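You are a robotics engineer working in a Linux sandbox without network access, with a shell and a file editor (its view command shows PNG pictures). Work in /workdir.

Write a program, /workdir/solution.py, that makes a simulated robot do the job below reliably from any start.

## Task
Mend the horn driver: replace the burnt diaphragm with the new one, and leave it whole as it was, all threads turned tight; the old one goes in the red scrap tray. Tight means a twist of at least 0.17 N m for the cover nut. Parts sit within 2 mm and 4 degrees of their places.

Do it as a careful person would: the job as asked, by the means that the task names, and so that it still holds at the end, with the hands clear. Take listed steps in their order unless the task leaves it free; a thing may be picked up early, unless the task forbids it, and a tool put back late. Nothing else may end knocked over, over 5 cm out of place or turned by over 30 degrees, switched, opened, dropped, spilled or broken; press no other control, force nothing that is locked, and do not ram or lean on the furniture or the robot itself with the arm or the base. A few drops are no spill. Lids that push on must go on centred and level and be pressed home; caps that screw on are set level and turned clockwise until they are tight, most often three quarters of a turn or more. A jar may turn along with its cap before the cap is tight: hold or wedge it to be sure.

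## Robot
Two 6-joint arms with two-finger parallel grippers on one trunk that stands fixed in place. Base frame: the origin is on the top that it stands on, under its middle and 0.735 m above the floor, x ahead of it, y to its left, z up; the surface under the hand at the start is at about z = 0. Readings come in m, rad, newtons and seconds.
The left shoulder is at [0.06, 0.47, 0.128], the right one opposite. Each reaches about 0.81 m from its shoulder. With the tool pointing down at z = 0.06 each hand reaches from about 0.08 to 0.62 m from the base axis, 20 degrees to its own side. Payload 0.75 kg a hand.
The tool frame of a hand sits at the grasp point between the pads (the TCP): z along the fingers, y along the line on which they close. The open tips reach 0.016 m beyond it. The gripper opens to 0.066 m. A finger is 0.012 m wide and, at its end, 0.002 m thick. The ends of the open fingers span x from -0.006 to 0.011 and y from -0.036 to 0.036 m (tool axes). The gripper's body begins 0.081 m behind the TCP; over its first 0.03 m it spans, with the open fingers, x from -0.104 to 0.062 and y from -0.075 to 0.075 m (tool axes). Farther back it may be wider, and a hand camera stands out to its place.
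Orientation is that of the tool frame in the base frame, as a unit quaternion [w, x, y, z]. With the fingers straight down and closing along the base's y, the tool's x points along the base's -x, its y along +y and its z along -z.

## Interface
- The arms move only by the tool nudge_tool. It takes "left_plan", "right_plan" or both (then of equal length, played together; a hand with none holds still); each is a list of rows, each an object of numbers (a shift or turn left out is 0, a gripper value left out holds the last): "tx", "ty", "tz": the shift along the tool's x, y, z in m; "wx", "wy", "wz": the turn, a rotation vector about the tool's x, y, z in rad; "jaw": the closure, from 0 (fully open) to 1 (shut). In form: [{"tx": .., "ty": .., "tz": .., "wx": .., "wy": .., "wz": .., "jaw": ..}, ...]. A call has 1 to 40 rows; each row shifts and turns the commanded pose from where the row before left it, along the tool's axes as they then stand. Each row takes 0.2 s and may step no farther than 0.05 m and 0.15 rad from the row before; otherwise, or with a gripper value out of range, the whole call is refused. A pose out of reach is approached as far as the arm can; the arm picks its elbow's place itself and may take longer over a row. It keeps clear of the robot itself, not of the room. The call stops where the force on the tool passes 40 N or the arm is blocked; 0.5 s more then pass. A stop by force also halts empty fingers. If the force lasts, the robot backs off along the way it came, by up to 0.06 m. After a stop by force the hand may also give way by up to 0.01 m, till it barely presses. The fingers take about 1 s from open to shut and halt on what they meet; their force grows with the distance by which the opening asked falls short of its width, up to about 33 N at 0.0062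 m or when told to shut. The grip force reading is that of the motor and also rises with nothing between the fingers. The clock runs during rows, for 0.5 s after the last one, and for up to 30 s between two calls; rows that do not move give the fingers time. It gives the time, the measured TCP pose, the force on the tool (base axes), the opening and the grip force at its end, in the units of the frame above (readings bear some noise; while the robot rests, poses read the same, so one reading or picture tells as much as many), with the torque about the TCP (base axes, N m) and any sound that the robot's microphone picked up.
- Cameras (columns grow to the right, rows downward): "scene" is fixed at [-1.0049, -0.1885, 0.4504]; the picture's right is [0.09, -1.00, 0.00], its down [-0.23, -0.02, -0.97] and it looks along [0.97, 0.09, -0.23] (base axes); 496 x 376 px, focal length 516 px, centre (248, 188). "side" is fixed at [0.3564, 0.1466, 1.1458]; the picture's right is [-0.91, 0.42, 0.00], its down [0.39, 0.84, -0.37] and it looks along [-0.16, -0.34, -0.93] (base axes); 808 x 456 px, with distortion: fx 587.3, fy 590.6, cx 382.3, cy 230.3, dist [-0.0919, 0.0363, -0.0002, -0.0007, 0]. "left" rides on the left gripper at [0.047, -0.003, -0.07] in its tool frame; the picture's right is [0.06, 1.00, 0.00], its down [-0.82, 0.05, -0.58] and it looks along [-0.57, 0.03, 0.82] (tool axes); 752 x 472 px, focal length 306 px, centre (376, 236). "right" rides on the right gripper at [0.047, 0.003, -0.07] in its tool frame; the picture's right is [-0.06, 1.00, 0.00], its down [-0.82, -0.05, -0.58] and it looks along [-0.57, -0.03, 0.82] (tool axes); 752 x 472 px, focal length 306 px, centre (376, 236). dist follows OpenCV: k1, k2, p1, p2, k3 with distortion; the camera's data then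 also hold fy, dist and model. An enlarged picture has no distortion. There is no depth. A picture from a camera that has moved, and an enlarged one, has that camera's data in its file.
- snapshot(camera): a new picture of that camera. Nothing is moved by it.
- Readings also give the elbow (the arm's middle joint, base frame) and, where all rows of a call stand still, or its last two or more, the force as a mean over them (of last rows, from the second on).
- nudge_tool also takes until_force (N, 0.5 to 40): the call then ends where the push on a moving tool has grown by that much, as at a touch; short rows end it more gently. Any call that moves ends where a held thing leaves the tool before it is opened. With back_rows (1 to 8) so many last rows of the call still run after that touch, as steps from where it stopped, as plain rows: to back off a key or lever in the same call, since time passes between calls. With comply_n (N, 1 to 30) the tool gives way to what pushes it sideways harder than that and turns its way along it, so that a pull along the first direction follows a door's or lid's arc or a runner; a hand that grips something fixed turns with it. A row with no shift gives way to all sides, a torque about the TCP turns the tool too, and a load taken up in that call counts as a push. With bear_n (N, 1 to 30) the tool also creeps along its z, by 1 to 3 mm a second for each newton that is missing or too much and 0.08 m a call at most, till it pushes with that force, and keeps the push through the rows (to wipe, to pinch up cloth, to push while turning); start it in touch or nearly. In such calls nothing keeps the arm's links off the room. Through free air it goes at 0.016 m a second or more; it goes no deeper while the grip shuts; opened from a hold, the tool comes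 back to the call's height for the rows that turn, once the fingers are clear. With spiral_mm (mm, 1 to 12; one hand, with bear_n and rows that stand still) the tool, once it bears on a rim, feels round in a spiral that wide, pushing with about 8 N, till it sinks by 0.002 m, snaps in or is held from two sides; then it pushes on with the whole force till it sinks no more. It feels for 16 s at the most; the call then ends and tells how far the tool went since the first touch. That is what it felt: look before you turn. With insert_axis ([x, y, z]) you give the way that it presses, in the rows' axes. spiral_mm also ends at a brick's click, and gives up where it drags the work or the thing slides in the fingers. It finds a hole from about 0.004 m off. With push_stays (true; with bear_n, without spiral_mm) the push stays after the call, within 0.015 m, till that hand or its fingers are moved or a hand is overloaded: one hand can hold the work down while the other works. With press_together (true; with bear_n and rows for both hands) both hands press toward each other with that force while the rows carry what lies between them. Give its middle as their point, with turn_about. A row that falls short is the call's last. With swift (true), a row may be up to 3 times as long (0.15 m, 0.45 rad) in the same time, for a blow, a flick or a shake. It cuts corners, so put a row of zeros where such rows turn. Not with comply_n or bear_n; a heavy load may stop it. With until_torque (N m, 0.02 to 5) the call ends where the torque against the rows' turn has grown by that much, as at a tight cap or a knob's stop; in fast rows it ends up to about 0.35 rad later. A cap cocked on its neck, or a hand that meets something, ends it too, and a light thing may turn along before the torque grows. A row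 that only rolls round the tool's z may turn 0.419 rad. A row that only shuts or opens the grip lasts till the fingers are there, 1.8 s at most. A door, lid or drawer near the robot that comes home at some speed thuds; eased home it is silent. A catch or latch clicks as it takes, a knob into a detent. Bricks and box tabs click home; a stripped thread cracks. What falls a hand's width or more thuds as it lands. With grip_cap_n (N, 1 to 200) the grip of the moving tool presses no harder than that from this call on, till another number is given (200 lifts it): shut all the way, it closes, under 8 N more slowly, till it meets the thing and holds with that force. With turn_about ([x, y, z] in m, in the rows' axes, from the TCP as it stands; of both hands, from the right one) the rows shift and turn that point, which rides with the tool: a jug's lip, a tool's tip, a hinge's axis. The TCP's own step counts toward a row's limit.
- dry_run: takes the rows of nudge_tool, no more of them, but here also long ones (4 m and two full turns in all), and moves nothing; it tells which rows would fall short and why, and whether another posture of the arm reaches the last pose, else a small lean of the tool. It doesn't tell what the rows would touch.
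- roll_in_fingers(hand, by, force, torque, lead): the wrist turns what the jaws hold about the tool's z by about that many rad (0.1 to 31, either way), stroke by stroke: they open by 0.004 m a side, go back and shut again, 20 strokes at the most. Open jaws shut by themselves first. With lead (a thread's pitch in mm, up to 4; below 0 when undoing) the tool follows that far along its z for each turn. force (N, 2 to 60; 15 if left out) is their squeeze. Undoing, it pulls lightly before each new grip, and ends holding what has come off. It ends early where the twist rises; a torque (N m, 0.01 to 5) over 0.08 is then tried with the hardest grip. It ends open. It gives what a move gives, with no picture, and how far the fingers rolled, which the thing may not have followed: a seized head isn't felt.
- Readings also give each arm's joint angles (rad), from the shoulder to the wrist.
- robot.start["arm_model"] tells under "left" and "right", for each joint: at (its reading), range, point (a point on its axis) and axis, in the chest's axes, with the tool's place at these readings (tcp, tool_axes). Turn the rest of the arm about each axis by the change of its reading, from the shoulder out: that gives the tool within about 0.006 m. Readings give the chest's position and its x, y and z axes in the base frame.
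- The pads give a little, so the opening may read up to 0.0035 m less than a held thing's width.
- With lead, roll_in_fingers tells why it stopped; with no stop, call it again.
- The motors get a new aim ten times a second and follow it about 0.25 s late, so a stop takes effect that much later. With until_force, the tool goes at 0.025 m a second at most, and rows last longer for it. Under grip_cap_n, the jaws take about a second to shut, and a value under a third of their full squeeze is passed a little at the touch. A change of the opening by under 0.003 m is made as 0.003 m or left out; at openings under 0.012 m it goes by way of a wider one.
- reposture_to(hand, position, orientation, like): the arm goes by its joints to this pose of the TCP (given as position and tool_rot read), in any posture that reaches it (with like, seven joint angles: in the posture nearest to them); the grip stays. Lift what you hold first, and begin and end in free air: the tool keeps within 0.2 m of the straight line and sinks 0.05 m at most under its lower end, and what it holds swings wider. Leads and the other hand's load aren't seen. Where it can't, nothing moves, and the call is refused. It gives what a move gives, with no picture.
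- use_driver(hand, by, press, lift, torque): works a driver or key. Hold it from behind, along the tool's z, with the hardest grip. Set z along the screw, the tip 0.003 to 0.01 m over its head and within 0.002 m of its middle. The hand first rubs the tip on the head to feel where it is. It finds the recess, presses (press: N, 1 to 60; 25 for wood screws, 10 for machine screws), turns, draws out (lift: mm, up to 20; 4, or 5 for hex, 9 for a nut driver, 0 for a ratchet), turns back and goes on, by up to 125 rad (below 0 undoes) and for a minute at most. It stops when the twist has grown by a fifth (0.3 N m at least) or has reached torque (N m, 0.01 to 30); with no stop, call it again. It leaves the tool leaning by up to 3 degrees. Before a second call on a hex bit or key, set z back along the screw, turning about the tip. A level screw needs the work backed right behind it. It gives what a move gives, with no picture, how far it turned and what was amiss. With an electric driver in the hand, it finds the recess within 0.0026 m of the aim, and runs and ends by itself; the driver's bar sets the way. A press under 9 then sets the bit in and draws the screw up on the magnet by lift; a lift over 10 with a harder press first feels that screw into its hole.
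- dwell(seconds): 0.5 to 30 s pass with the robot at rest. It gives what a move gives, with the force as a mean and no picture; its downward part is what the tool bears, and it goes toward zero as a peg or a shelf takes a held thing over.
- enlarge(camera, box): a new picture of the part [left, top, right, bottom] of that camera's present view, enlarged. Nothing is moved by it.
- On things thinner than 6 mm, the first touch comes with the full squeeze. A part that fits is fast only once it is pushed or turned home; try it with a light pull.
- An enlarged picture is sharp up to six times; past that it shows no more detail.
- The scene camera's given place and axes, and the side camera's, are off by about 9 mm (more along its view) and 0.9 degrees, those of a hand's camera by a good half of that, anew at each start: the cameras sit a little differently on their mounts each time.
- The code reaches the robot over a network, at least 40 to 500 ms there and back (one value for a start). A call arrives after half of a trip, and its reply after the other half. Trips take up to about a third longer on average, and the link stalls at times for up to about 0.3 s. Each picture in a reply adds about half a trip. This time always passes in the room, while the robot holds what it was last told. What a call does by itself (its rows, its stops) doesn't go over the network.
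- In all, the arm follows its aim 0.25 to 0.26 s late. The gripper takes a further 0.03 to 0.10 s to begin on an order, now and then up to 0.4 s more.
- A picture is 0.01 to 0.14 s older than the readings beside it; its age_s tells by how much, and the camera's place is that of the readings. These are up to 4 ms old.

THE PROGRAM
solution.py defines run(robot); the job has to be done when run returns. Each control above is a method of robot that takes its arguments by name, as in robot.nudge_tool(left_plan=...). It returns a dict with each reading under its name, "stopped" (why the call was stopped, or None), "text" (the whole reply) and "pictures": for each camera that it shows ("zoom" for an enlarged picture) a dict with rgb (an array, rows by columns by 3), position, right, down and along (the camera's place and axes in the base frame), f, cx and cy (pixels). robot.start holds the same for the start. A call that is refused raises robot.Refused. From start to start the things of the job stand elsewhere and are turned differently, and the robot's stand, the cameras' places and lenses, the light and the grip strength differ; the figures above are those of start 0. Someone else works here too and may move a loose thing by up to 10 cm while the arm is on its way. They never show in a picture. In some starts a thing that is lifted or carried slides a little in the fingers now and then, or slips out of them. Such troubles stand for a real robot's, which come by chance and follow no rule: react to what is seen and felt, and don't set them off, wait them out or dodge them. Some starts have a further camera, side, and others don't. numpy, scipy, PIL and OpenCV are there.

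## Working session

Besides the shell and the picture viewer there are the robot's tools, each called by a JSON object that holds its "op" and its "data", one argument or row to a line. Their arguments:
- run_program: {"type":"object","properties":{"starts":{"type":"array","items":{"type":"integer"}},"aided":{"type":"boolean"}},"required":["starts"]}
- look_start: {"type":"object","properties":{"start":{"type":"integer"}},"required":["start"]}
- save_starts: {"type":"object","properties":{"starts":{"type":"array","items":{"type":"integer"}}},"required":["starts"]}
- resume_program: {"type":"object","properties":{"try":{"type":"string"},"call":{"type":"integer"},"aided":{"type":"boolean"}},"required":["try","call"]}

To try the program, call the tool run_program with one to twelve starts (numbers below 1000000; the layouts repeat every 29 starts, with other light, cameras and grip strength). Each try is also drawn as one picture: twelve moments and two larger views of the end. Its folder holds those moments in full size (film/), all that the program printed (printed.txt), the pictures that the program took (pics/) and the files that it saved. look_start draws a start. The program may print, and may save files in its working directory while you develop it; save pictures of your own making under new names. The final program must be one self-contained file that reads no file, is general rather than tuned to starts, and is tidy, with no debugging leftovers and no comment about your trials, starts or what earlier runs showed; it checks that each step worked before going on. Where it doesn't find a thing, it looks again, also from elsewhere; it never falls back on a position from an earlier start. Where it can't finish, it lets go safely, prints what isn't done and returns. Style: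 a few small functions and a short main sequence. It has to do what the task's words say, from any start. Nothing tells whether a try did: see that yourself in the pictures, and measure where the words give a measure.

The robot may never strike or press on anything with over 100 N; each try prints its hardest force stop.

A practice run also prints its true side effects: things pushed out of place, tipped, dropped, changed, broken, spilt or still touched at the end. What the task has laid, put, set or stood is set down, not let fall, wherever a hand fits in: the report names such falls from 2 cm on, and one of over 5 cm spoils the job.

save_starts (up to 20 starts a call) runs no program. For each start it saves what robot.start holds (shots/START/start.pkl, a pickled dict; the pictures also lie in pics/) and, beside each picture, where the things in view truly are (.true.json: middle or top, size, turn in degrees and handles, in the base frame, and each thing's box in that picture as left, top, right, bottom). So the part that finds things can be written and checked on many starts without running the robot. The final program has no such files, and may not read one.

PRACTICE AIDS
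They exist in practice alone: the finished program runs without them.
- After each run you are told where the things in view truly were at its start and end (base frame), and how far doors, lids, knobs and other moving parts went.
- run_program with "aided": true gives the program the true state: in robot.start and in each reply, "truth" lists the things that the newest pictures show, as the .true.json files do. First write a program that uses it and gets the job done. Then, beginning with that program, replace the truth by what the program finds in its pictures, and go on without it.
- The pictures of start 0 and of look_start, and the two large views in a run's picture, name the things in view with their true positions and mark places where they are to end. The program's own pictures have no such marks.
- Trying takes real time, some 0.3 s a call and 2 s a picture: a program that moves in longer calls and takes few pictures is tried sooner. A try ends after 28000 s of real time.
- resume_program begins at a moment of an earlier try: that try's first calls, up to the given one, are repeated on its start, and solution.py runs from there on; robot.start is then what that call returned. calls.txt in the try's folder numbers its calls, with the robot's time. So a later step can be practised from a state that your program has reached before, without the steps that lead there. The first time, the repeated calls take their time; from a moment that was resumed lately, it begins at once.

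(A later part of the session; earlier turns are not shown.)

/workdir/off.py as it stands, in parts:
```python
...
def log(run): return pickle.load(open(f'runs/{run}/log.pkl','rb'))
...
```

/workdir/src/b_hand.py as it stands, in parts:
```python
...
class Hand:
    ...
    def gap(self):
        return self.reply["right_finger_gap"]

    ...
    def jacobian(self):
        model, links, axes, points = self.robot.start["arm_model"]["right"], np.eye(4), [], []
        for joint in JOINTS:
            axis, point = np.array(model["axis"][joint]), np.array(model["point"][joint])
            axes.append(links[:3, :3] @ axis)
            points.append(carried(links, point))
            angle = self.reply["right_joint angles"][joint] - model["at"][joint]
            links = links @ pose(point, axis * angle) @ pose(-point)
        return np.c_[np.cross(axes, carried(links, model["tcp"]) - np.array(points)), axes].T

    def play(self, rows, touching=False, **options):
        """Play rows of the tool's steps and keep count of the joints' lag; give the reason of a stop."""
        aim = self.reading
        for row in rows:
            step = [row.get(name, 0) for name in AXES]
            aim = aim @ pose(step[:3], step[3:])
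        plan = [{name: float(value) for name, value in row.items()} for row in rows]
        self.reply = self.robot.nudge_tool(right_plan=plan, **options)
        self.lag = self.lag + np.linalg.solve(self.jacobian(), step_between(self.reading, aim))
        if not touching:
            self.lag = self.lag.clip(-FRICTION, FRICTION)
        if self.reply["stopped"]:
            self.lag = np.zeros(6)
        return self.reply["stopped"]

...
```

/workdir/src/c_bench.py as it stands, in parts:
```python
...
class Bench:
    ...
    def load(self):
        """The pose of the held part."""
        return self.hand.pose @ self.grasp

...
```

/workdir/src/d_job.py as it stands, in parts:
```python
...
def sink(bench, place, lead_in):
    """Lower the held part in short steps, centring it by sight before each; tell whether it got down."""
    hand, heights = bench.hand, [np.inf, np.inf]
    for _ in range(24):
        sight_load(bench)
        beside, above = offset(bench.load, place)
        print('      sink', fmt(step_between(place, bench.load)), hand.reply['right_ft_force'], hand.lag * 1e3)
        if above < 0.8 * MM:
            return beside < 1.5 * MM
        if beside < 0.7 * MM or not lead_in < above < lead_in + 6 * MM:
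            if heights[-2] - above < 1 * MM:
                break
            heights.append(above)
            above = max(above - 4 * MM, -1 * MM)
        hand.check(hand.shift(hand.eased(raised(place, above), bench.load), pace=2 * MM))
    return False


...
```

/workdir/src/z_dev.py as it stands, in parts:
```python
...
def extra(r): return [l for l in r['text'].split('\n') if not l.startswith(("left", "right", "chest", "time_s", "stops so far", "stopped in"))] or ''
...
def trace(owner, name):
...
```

View /workdir/v/a.png

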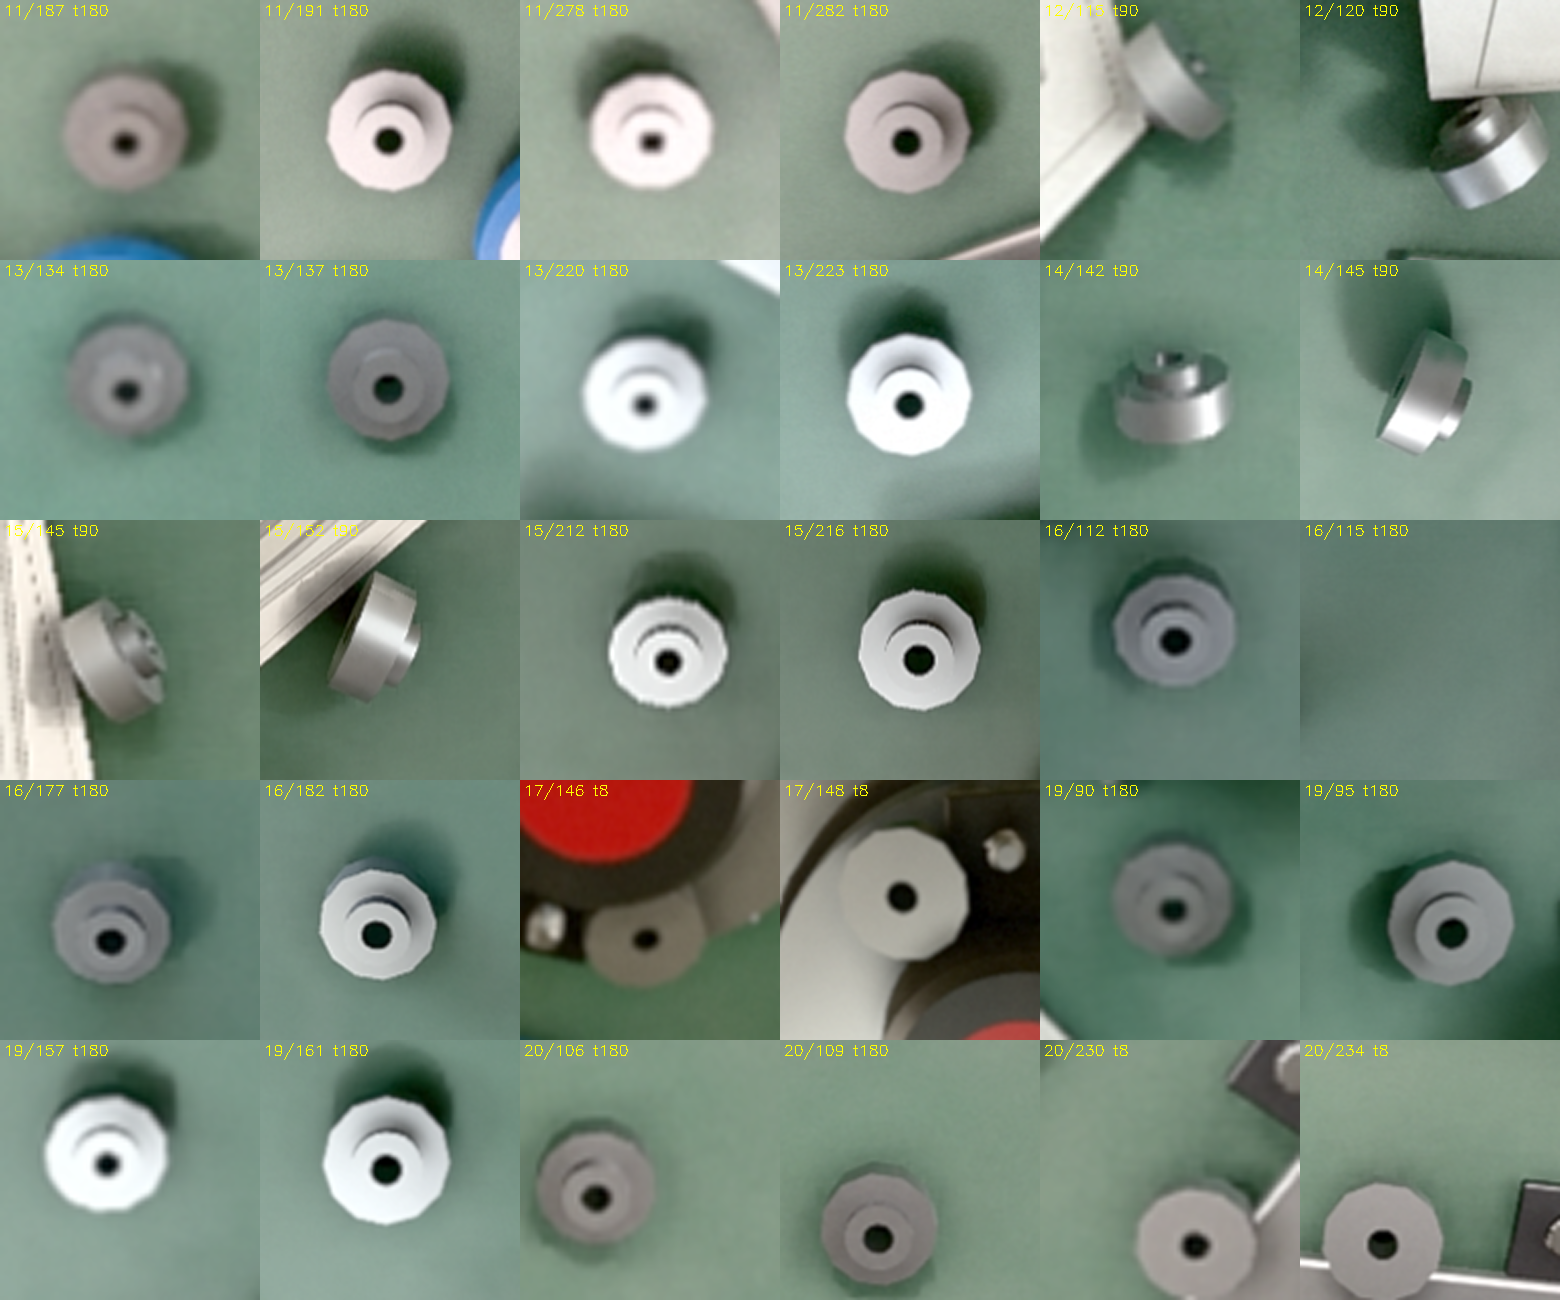

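View /workdir/v/b.png

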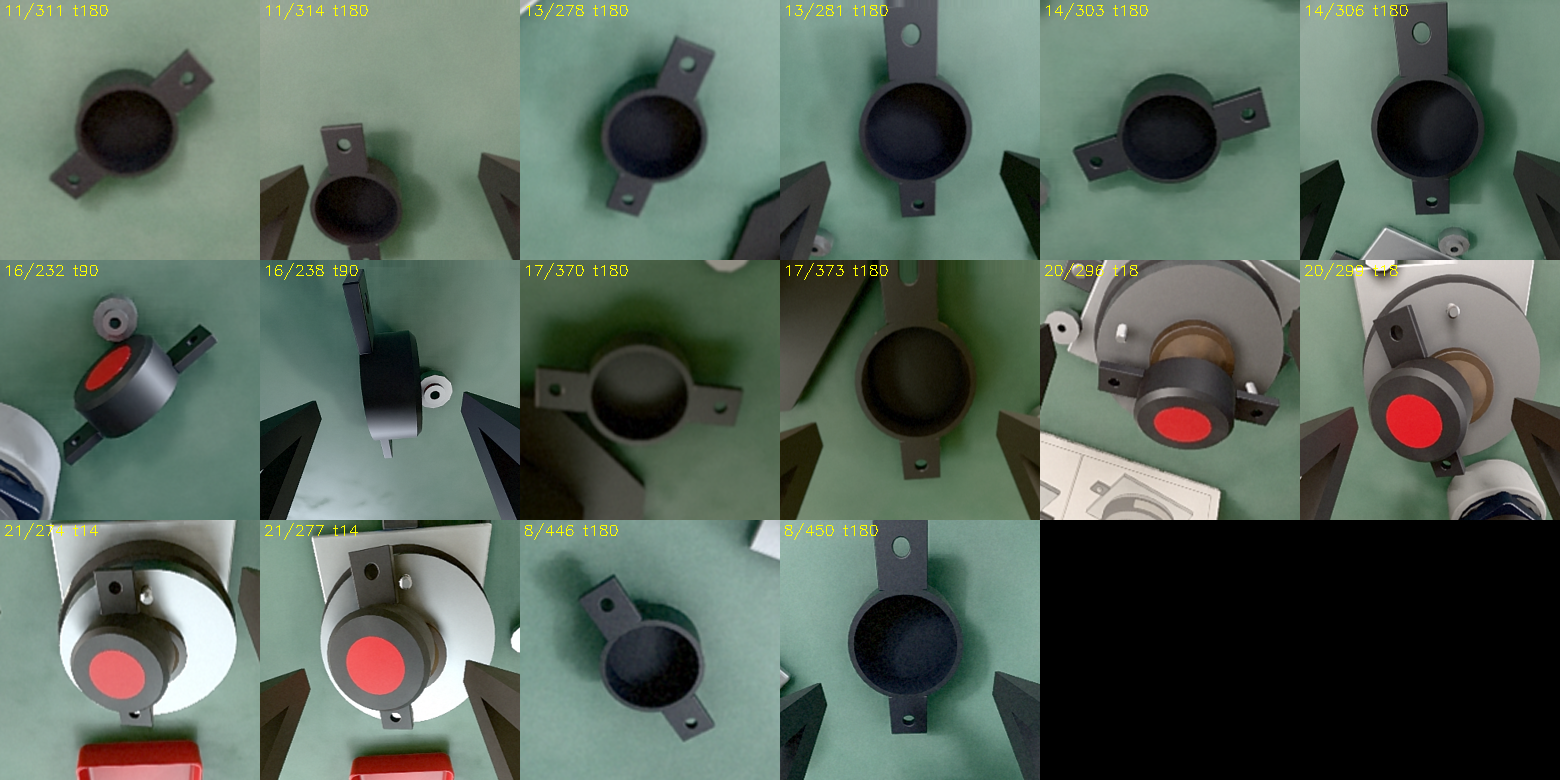

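View /workdir/v/c.png

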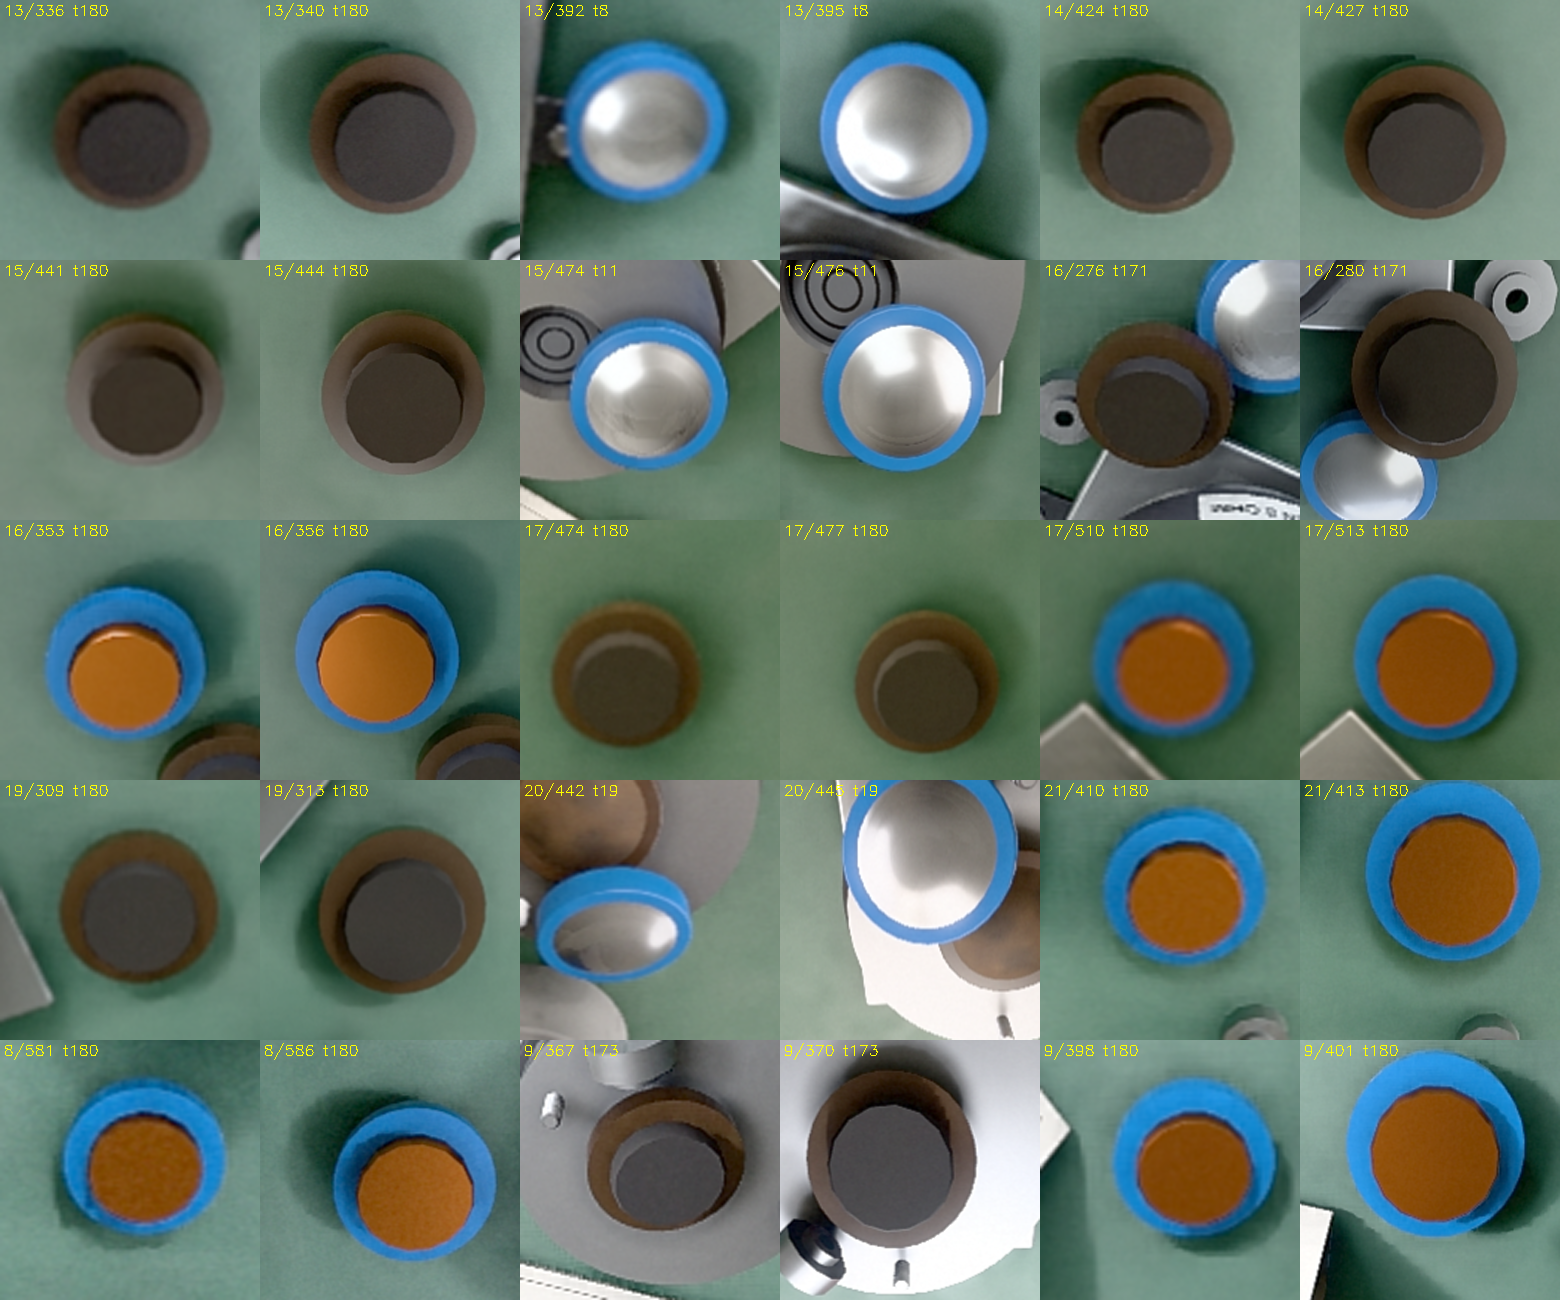

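```bash
cd /workdir && python3 - <<'E'
import pickle,json
s=pickle.load(open('shots/0/start.pkl','rb')) if __import__('os').path.exists('shots/0/start.pkl') else None
m=s['arm_model']['right']; print(m)
E
grep -B3 -A22 -m1 'does not get where' runs/022_start11/trace.txt runs/022_start12/trace.txt runs/022_start13/trace.txt runs/022_start15/trace.txt runs/022_start21/trace.txt runs/022_start8/trace.txt 2>/dev/null | grep -E 'File|Trouble' | cut -c1-150 | head -30; grep -lE 'does not get' runs/022*/trace.txt
cat > /tmp/b.py <<'E'
exec(open('off.py').read())
for run in ('022_start11','022_start21'):
    L=log(run); prev=None
    for k,(n,kw,r) in enumerate(L):
        for t in r.get('truth') or []:
            if t['name']=='leaflet':
                if prev and prev[1]!=t['centre']: print(run,prev,'->',k,t['centre'],[ (j,L[j][2].get('right_position')) for j in range(prev[0],k) if 'right_position' in L[j][2]][-6:])
                prev=(k,t['centre'])
E
python3 /tmp/b.py | cut -c1-400; grep -B22 -m3 'does not get where' runs/022*/trace.txt | grep -E 'in (drop|main|where|travel|fetch|take|park|viewpoints)' | cut -c1-120 | head -20
```

```text
{'at': [0.6264, -0.19809, 0.0, 1.32244, -0.00279, 2.02825, 0.62221], 'range': [[-3.05433, 3.05433], [-1.81514, 1.22173], [0.0, 0.0], [0.03491, 3.10669], [-3.05433, 3.05433], [-1.8326, 2.19911], [-3.05433, 3.05433]], 'point': [[0.06, -0.47, -0.048], [0.06, -0.47, 0.0], [0.06, -0.47, 0.0], [0.0594, -0.4704, 0.3059], [0.2056, -0.3647, 0.3922], [0.2787, -0.3118, 0.4354], [0.2779, -0.3127, 0.3307]], 'axis': [[0.0, 0.0, 1.0], [-0.5862, 0.8102, 0.0], [0.0, 0.0, 0.0], [-0.5862, 0.8102, 0.0], [0.7308, 0.5287, 0.4318], [-0.5852, 0.8109, -0.0026], [-0.0074, -0.0085, -0.9999]], 'slides': [False, False, False, False, False, False, False], 'tcp': [0.2773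, -0.3135, 0.2357], 'tool_axes': [[-1.0, -0.002, 0.0066], [-0.0021, 1.0, -0.0085], [-0.0066, -0.0085, -0.9999]]}
runs/022_start11/trace.txt-  File "solution.py", line 470, in go
runs/022_start11/trace.txt:    raise Trouble("the hand does not get where it should")
runs/022_start11/trace.txt-<run_path>.Trouble: the hand does not get where it should
runs/022_start11/trace.txt
runs/022_start19/trace.txt
runs/022_start20/trace.txt
022_start11 (420, [0.378, -0.054, 0.133]) -> 421 [0.402, -0.052, 0.133] [(420, [0.1204, -0.0207, 0.065])]
022_start21 (217, [0.393, -0.018, 0.133]) -> 218 [0.395, -0.016, 0.133] [(217, [0.2947, -0.0768, 0.1616])]
022_start21 (218, [0.395, -0.016, 0.133]) -> 219 [0.395, -0.015, 0.133] [(218, [0.2931, -0.0768, 0.0702])]
runs/022_start11/trace.txt-  File "solution.py", line 1231, in main
runs/022_start11/trace.txt-  File "solution.py", line 668, in viewpoints
runs/022_start11/trace.txt-  File "solution.py", line 750, in travel
runs/022_start11/trace.txt-  File "solution.py", line 492, in travel
runs/022_start19/trace.txt-  File "solution.py", line 1233, in main
runs/022_start19/trace.txt-  File "solution.py", line 750, in travel
runs/022_start19/trace.txt-  File "solution.py", line 493, in travel
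runs/022_start19/trace.txt-  File "solution.py", line 1233, in main
runs/022_start19/trace.txt-  File "solution.py", line 750, in travel
runs/022_start19/trace.txt-  File "solution.py", line 492, in travel
runs/022_start20/trace.txt-  File "solution.py", line 832, in take
runs/022_start20/trace.txt-  File "solution.py", line 668, in viewpoints
runs/022_start20/trace.txt-  File "solution.py", line 750, in travel
runs/022_start20/trace.txt-  File "solution.py", line 492, in travel
```

View /workdir/runs/022_start12/film.png

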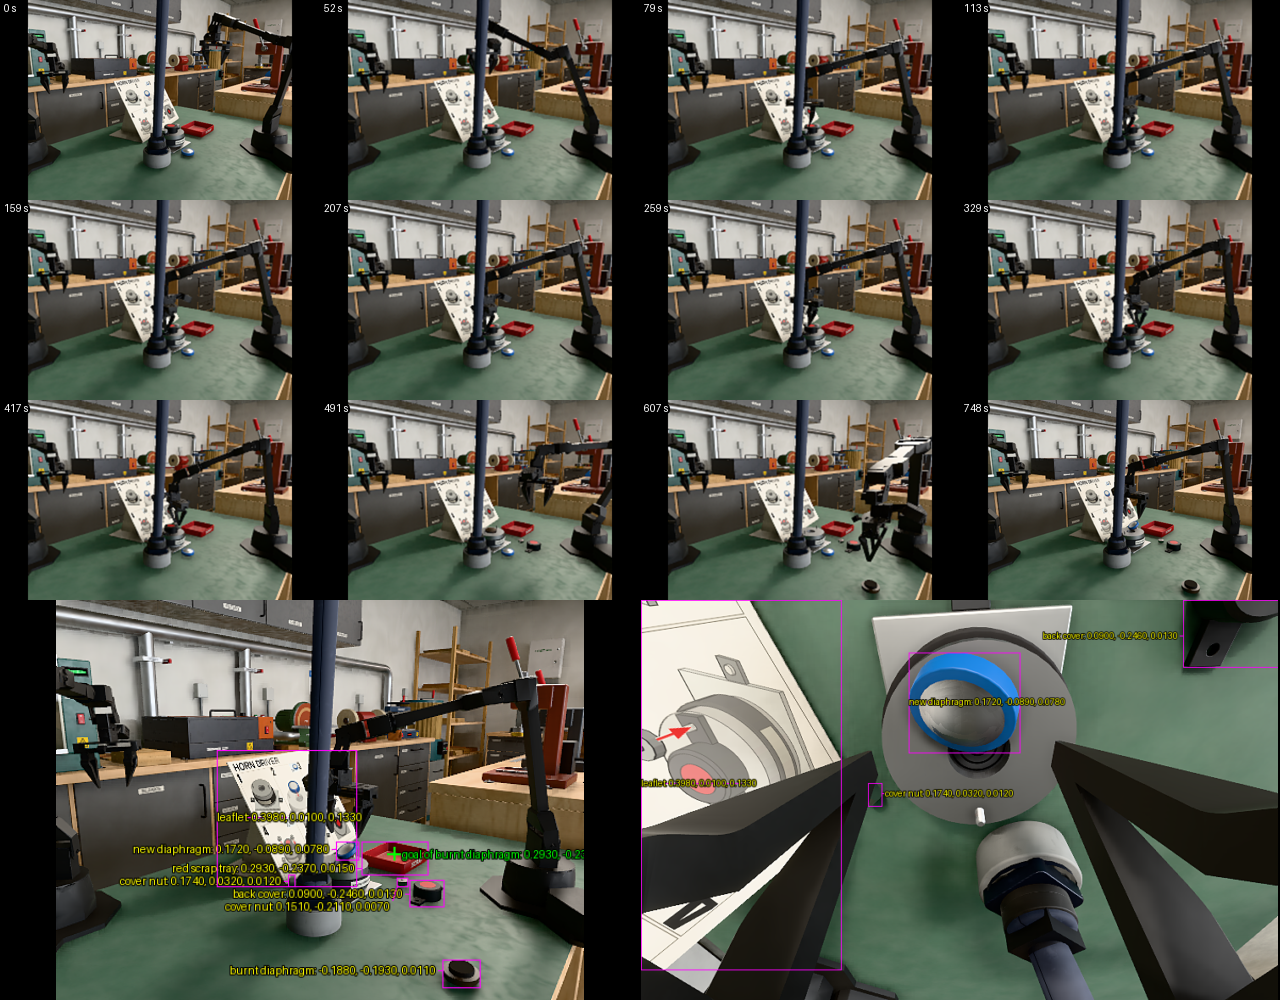

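```bash
cd /workdir && cat > /tmp/b.py <<'E'
exec(open('off.py').read())
L=log('022_start11')
for k in range(414,425):
    n,kw,r=L[k]; print(k,n,len(kw.get('right_plan',[])),r.get('right_position'),r.get('right_joint angles'),r.get('right_ft_force'),r.get('right_finger_gap'),[t['centre'] for t in r.get('truth') or [] if t['name']=='leaflet'])
for run in ('022_start11','022_start19','022_start20'):
    L=log(run); print(run)
    rep=0
    for k in range(1,len(L)-1):
        n,kw,r=L[k]
        if n!='nudge_tool' or L[k-1][0]!='nudge_tool': continue
        want=sum(norm([x.get(a,0) for a in ('tx','ty','tz')]) for x in kw['right_plan']); got=norm(np.subtract(r['right_position'],L[k-1][2]['right_position']))
        if want>0.02 and got<want-0.018 and not any('jaw' in x for x in kw['right_plan']) and max(abs(x.get('wz',0)) for x in kw['right_plan'])<0.1: print('  ',k,round(want,3),round(got,3),r['right_position'],r['right_joint angles'],extra(r))
E
python3 /tmp/b.py | cut -c1-260 | head -60; grep -h 'DROP' runs/022_start11/trace.txt runs/022_start19/trace.txt runs/022_start20/trace.txt | cut -c1-130
```

```text
414 nudge_tool 1 [0.1608, -0.0157, 0.028] [1.356, 0.499, 0.0, 1.539, -0.01, 1.096, -1.887] [0.2, 1.7, 0.5] 0.0477 [[0.378, -0.054, 0.133]]
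415 nudge_tool 6 [0.1603, -0.0183, 0.0438] [1.356, 0.475, 0.0, 1.524, -0.009, 1.145, -1.887] [0.1, 0.3, -5.0] 0.0477 [[0.378, -0.054, 0.133]]
416 snapshot 0 None None None None [[0.378, -0.054, 0.133]]
417 nudge_tool 5 [0.1607, -0.0189, 0.1275] [1.354, 0.384, 0.0, 1.377, -0.009, 1.381, -1.888] [0.5, -0.7, -4.0] 0.0477 [[0.378, -0.054, 0.133]]
418 nudge_tool 3 [0.1197, -0.0207, 0.1274] [1.443, 0.354, 0.0, 1.424, -0.009, 1.363, -1.805] [1.0, 9.7, 0.6] 0.0477 [[0.378, -0.054, 0.133]]
419 nudge_tool 6 [0.1206, -0.0185, 0.068] [1.443, 0.41, 0.0, 1.541, -0.016, 1.176, -1.799] [-0.5, 1.1, 3.3] 0.0477 [[0.378, -0.054, 0.133]]
420 nudge_tool 2 [0.1204, -0.0207, 0.065] [1.443, 0.417, 0.0, 1.541, -0.016, 1.185, -1.792] [0.0, -2.6, 0.1] 0.0477 [[0.378, -0.054, 0.133]]
421 nudge_tool 6 [0.2269, -0.0122, 0.0625] [1.227, 0.536, 0.0, 1.353, -0.014, 1.264, -2.012] [-4.1, -8.4, 0.3] 0.0655 [[0.402, -0.052, 0.133]]
422 nudge_tool 6 [0.2274, -0.0096, 0.1799] [1.229, 0.487, 0.0, 1.035, -0.016, 1.634, -2.012] [-0.1, -0.9, -3.3] 0.0657 [[0.402, -0.052, 0.133]]
423 dwell 0 [0.2276, -0.0094, 0.1813] [1.229, 0.487, 0.0, 1.031, -0.016, 1.637, -2.012] [-0.6, -1.2, -3.4] 0.0657 [[0.402, -0.052, 0.133]]
424 snapshot 0 None None None None [[0.402, -0.052, 0.133]]
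022_start11
   370 0.057 0.036 [0.1184, -0.0247, 0.0638] [1.447, 0.405, 0.0, 1.567, -0.017, 1.171, 1.7] 
022_start19
   228 0.058 0.023 [0.1174, -0.3405, 0.1019] [1.082, -0.679, 0.0, 2.58, 0.052, 1.243, -1.51] 
   229 0.035 0.001 [0.1175, -0.3403, 0.1014] [1.082, -0.674, 0.0, 2.581, 0.052, 1.241, -1.511] 
   230 0.034 0.001 [0.1179, -0.3401, 0.1005] [1.08, -0.675, 0.0, 2.583, 0.052, 1.234, -1.506] 
   231 0.033 0.0 [0.1181, -0.3398, 0.1002] [1.082, -0.675, 0.0, 2.585, 0.052, 1.23, -1.504] 
   359 0.973 0.526 [-0.3885, -0.3063, 0.3092] [2.808, 0.675, 0.0, 0.236, -0.049, 2.199, -0.407] 
   360 0.443 0.001 [-0.3893, -0.307, 0.3098] [2.808, 0.658, 0.0, 0.267, -0.042, 2.178, -0.394] 
   361 0.442 0.001 [-0.39, -0.3071, 0.3095] [2.808, 0.665, 0.0, 0.255, -0.042, 2.182, -0.389] 
   362 0.442 0.004 [-0.3914, -0.3066, 0.3061] [2.808, 0.684, 0.0, 0.23, -0.042, 2.194, -0.38] 
   363 0.44 0.003 [-0.3936, -0.3062, 0.3075] [2.808, 0.688, 0.0, 0.216, -0.04, 2.189, -0.38] 
022_start20
DROP 1 101 first nut flat 1 [  77.48 -112.47  105.57] -> ([0.093, -0.118, 0.007], -56.0, 0, [0.0, 0.013])
DROP 2 128 first nut flat 0.18 [ 193.06 -139.74  119.9 ] -> ([0.193, -0.139, 0.093], -55.0, 0, [0.086, 0.099])
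DROP 3 148 first nut flat 0.91 [  92.73 -140.41  120.15] -> ([0.106, -0.082, 0.007], -62.0, 0, [0.0, 0.013])
DROP 4 179 first nut tilted 1 [104.98 -80.65 160.  ] -> ([0.075, -0.072, 0.007], 110.0, 180, [0.0, 0.013])
DROP 5 271 second nut flat 0.35 [ 197.36 -187.48  125.29] -> ([0.138, -0.2, 0.007], -152.0, 180, [0.0, 0.013])
DROP 6 304 cover flat 1 [  35.  -170.   125.4] -> ([-0.065, -0.204, 0.013], -95.0, 180, [0.0, 0.026])
DROP 7 336 burnt diaphragm flat 1 [  70.   -145.    114.71] -> ([0.054, -0.2, 0.011], -15.0, 180, [0.0, 0.023])
DROP 8 395 new diaphragm flat 1 [121.16 -29.7  122.4 ] -> ([0.164, -0.017, 0.011], -100.0, 0, [0.0, 0.023])
DROP 9 424 new diaphragm flat 1 [161.12 -20.49  63.15] -> ([0.161, -0.016, 0.011], -93.0, 0, [0.0, 0.023])
DROP 10 450 new diaphragm flat 0.98 [160.58 -19.76 128.12] -> ([0.136, -0.006, 0.011], -89.0, 0, [0.0, 0.023])
DROP 1 83 first nut flat 0.24 [ 194.87 -121.6   116.41] -> ([0.194, -0.033, 0.007], -148.0, 180, [0.0, 0.013])
DROP 2 149 second nut flat 1 [ 220.   -285.    125.08] -> ([0.225, -0.328, 0.007], 121.0, 180, [0.0, 0.013])
DROP 3 201 cover flat 1 [  83.48 -272.6    87.85] -> ([0.041, -0.232, 0.013], -41.0, 0, [0.0, 0.026])
DROP 4 223 cover flat 0.16 [ 186.14 -161.2   120.24] -> ([0.116, -0.346, 0.03], -33.0, 48, [-0.01, 0.07])
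DROP 5 257 burnt diaphragm flat 0.56 [ 152.94 -205.26  118.65] -> ([0.122, -0.189, 0.011], -89.0, 0, [0.0, 0.023])
DROP 6 280 burnt diaphragm flat 0.32 [ 184.07 -162.73  117.95] -> ([0.194, -0.157, 0.071], -90.0, 0, [0.06, 0.083])
DROP 7 303 burnt diaphragm tilted 1 [  80. -215.  160.] -> ([0.114, -0.188, 0.011], 91.0, 180, [0.0, 0.023])
DROP 8 357 new diaphragm flat 0.14 [ 185.85 -148.03  115.67] -> ([-0.812, -0.432, -0.71], -13.0, 94, [-0.741, -0.68])
DROP 1 93 first nut flat 1 [  10.   -130.    128.96] -> ([-0.035, -0.251, 0.007], -148.0, 180, [0.0, 0.013])
DROP 2 190 second nut flat 1 [280.41 -88.06  65.03] -> ([0.284, -0.105, 0.007], 6.0, 0, [0.0, 0.013])
DROP 3 221 second nut flat 1 [279.14 -81.97 110.92] -> ([0.227, -0.099, 0.007], -63.0, 8, [-0.001, 0.016])
DROP 4 286 cover flat 0.01 [137.92 -61.42 118.09] -> ([0.155, -0.056, 0.081], -29.0, 18, [0.055, 0.108])
DROP 5 377 new diaphragm flat 1 [  58.35 -170.06   97.58] -> ([0.099, -0.198, 0.011], 132.0, 0, [0.0, 0.023])
DROP 6 403 new diaphragm flat 0.22 [131.03 -88.46 128.14] -> ([0.095, -0.191, 0.011], 128.0, 0, [0.0, 0.023])
DROP 7 432 new diaphragm flat 0.17 [121.9  -75.79 115.61] -> ([0.107, -0.075, 0.076], 134.0, 19, [0.054, 0.098])
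```

```bash
cd /workdir && grep -l dry_run runs/*/calls.txt | head; cat > /tmp/b.py <<'E'
exec(open('off.py').read())
L=log('022_start20')
i=[l for l in open('runs/022_start20/trace.txt')]
print(''.join(x[:130].rstrip()+'\n' for x in i if 'File' in x or 'Trouble' in x or 'CHECK' in x))
for k in range(299,362):
    n,kw,r=L[k]
    if n=='nudge_tool' and k>335: print(k,len(kw.get('right_plan',[])),r.get('right_position'),r.get('right_joint angles'))
print(L[228][2]['text'])
E
python3 /tmp/b.py | cut -c1-200; grep -h dry_run runs/*/calls.txt | head -3 | cut -c1-300
```

```text
runs/004_start5/calls.txt
CHECKPOINT 0 29
CHECKPOINT 1 93
CHECKPOINT 1 109
CHECKPOINT 2 190
CHECKPOINT 3 221
CHECKPOINT 3 234
CHECKPOINT 4 286
CHECKPOINT 4 299
  File "solution.py", line 1219, in main
  File "solution.py", line 1038, in fetch
  File "solution.py", line 832, in take
  File "solution.py", line 813, in reach_for
  File "solution.py", line 677, in find
  File "solution.py", line 653, in spot
  File "solution.py", line 668, in viewpoints
  File "solution.py", line 750, in travel
  File "solution.py", line 492, in travel
  File "solution.py", line 470, in go
    raise Trouble("the hand does not get where it should")
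<run_path>.Trouble: the hand does not get where it should
CHECKPOINT 5 377
CHECKPOINT 6 403
CHECKPOINT 7 432
CHECKPOINT 7 445

336 9 [0.1929, -0.1093, 0.3074] [1.21, 0.086, 0.0, 1.199, 0.014, 1.798, -1.21]
337 2 [0.1934, -0.109, 0.3072] [1.246, 0.103, 0.0, 1.176, -0.058, 1.824, -1.203]
339 9 [0.0674, -0.0858, 0.3063] [1.559, 0.08, 0.0, 1.21, -0.016, 1.787, -1.918]
340 2 [0.067, -0.0847, 0.3045] [1.59, 0.124, 0.0, 1.161, -0.077, 1.85, -1.916]
342 31 [0.1983, -0.1067, 0.3038] [1.173, 0.124, 0.0, 1.161, 0.072, 1.836, 1.895]
343 2 [0.1956, -0.1097, 0.3098] [1.234, 0.105, 0.0, 1.164, -0.047, 1.831, 1.923]
345 9 [0.2223, -0.0395, 0.3076] [1.213, 0.421, 0.0, 0.705, -0.009, 1.955, 0.876]
346 2 [0.2224, -0.039, 0.3058] [1.234, 0.468, 0.0, 0.63, -0.056, 2.018, 0.869]
348 9 [0.1819, -0.0006, 0.3036] [1.328, 0.689, 0.0, 0.232, -0.035, 2.175, 0.199]
349 3 [0.1794, 0.0033, 0.2946] [1.337, 0.691, 0.0, 0.267, -0.038, 2.155, 0.154]
350 3 [0.1792, 0.0027, 0.2987] [1.337, 0.689, 0.0, 0.251, -0.038, 2.161, 0.152]
351 3 [0.1789, 0.0016, 0.3014] [1.337, 0.693, 0.0, 0.236, -0.038, 2.169, 0.14]
352 3 [0.1764, 0.0064, 0.2893] [1.344, 0.686, 0.0, 0.298, -0.038, 2.136, 0.11]
353 1 [0.1763, 0.0063, 0.2898] [1.344, 0.684, 0.0, 0.297, -0.038, 2.136, 0.106]
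354 5 [0.1761, 0.0041, 0.203] [1.344, 0.447, 0.0, 1.026, -0.031, 1.639, 0.126]
355 1 [0.1751, 0.0039, 0.2028] [1.344, 0.442, 0.0, 1.035, -0.026, 1.632, 0.126]
356 10 [0.0787, -0.1807, 0.1288] [1.532, -0.206, 0.0, 2.136, -0.042, 1.152, 0.436]
357 2 [0.077, -0.1818, 0.1215] [1.543, -0.182, 0.0, 2.138, -0.051, 1.155, 0.452]
358 5 [0.0783, -0.1782, 0.0622] [1.543, -0.061, 0.0, 2.232, -0.061, 0.955, 0.475]
360 5 [0.0696, -0.1744, 0.043] [1.571, -0.007, 0.0, 2.246, -0.061, 0.892, 0.504]
time_s: 523.3
left_position: [0.3955, 0.4695, 0.2031]
left_tool_rot: [-0.005, 0.001, 1.0, 0.004]
left_ft_force: [0.4, 0.1, -0.3]
left_ft_torque: [0.03, 0.0, 0.02]
left_finger_gap: 0.066
left_finger_force: 0.1
left_joint angles: [0.005, -0.068, 0.0, 1.735, -0.007, 1.487, 0.003]
left_elbow: [0.099, 0.47, 0.4311]
right_position: [0.2228, -0.1721, 0.1799]
right_tool_rot: [0.028, -0.695, 0.718, 0.021]
right_ft_force: [1.7, 5.0, 0.7]
right_ft_torque: [0.04, -0.12, -0.02]
right_finger_gap: 0.066
right_finger_force: 0.0
right_joint angles: [1.056, -0.094, 0.0, 1.843, 0.024, 1.328, -0.487]
right_elbow: [0.0749, -0.4429, 0.4319]
right joints allow a turn about the tool's z of: [3.491, -2.443]
chest position: [0.0001, -0.0, 0.128]
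chest axes: [[1.0, 0.0, 0.0], [0.0, 1.0, 0.0], [0.0, 0.0, 1.0]]
63 56.5 s dry_run
```

```bash
cd /workdir && ls runs/004_start5; grep -i -B1 -A6 'dry\|fall\|short' runs/004_start5/printed.txt | cut -c1-400 | head -30; python3 - <<'E'
import pickle,os
p='runs/004_start5/log.pkl'
if os.path.exists(p):
    for x in pickle.load(open(p,'rb')):
        if x[0]=='dry_run': print(x[1], x[2])
E
```

```text
calls.txt
film
film.png
log.pkl
pics
printed.txt
solution.py
{'right_plan': [{'tz': -0.05}]} {'stopped': None, 'text': 'every row is in reach', 'every row is in reach': '', 'truth': [{'name': 'new diaphragm', 'centre': [0.069, -0.08, 0.011], 'size': [0.05, 0.05, 0.022], 'yaw': 102.0, 'tilt': 0, 'foot_top_z': [0.0, 0.023]}, {'name': 'back cover', 'centre': [0.216, -0.145, 0.073], 'size': [0.108, 0.058, 0.026], 'yaw': -45.0, 'tilt': 0, 'foot_top_z': [0.06, 0.086]}, {'name': 'cover nut', 'centre': [0.185, -0.114, 0.072], 'size': [0.025, 0.025, 0.013], 'yaw': -45.0, 'tilt': 0, 'foot_top_z': [0.066, 0.079]}, {'name': 'cover nut', 'centre': [0.247, -0.176, 0.072], 'size': [0.025, 0.025, 0.013], 'yaw': -45.0, 'tilt': 0, 'foot_top_z': [0.066, 0.079]}, {'name': 'red scrap tray', 'top': [0.364, -0.308, 0.004], 'size': [0.128, 0.108], 'yaw': -45.0}, {'name': 'leaflet', 'centre': [0.424, 0.007, 0.133], 'size': [0.42, 0.193, 0.265], 'yaw': -47.0, 'tilt': 0, 'foot_top_z': [0.0, 0.265]}, {'name': 'red scrap tray', 'centre': [0.364, -0.308, 0.015], 'size': [0.14, 0.12, 0.03], 'yaw': -45.0, 'tilt': 0, 'foot_top_z': [0.0, 0.03]}], 'pictures': {}}
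```

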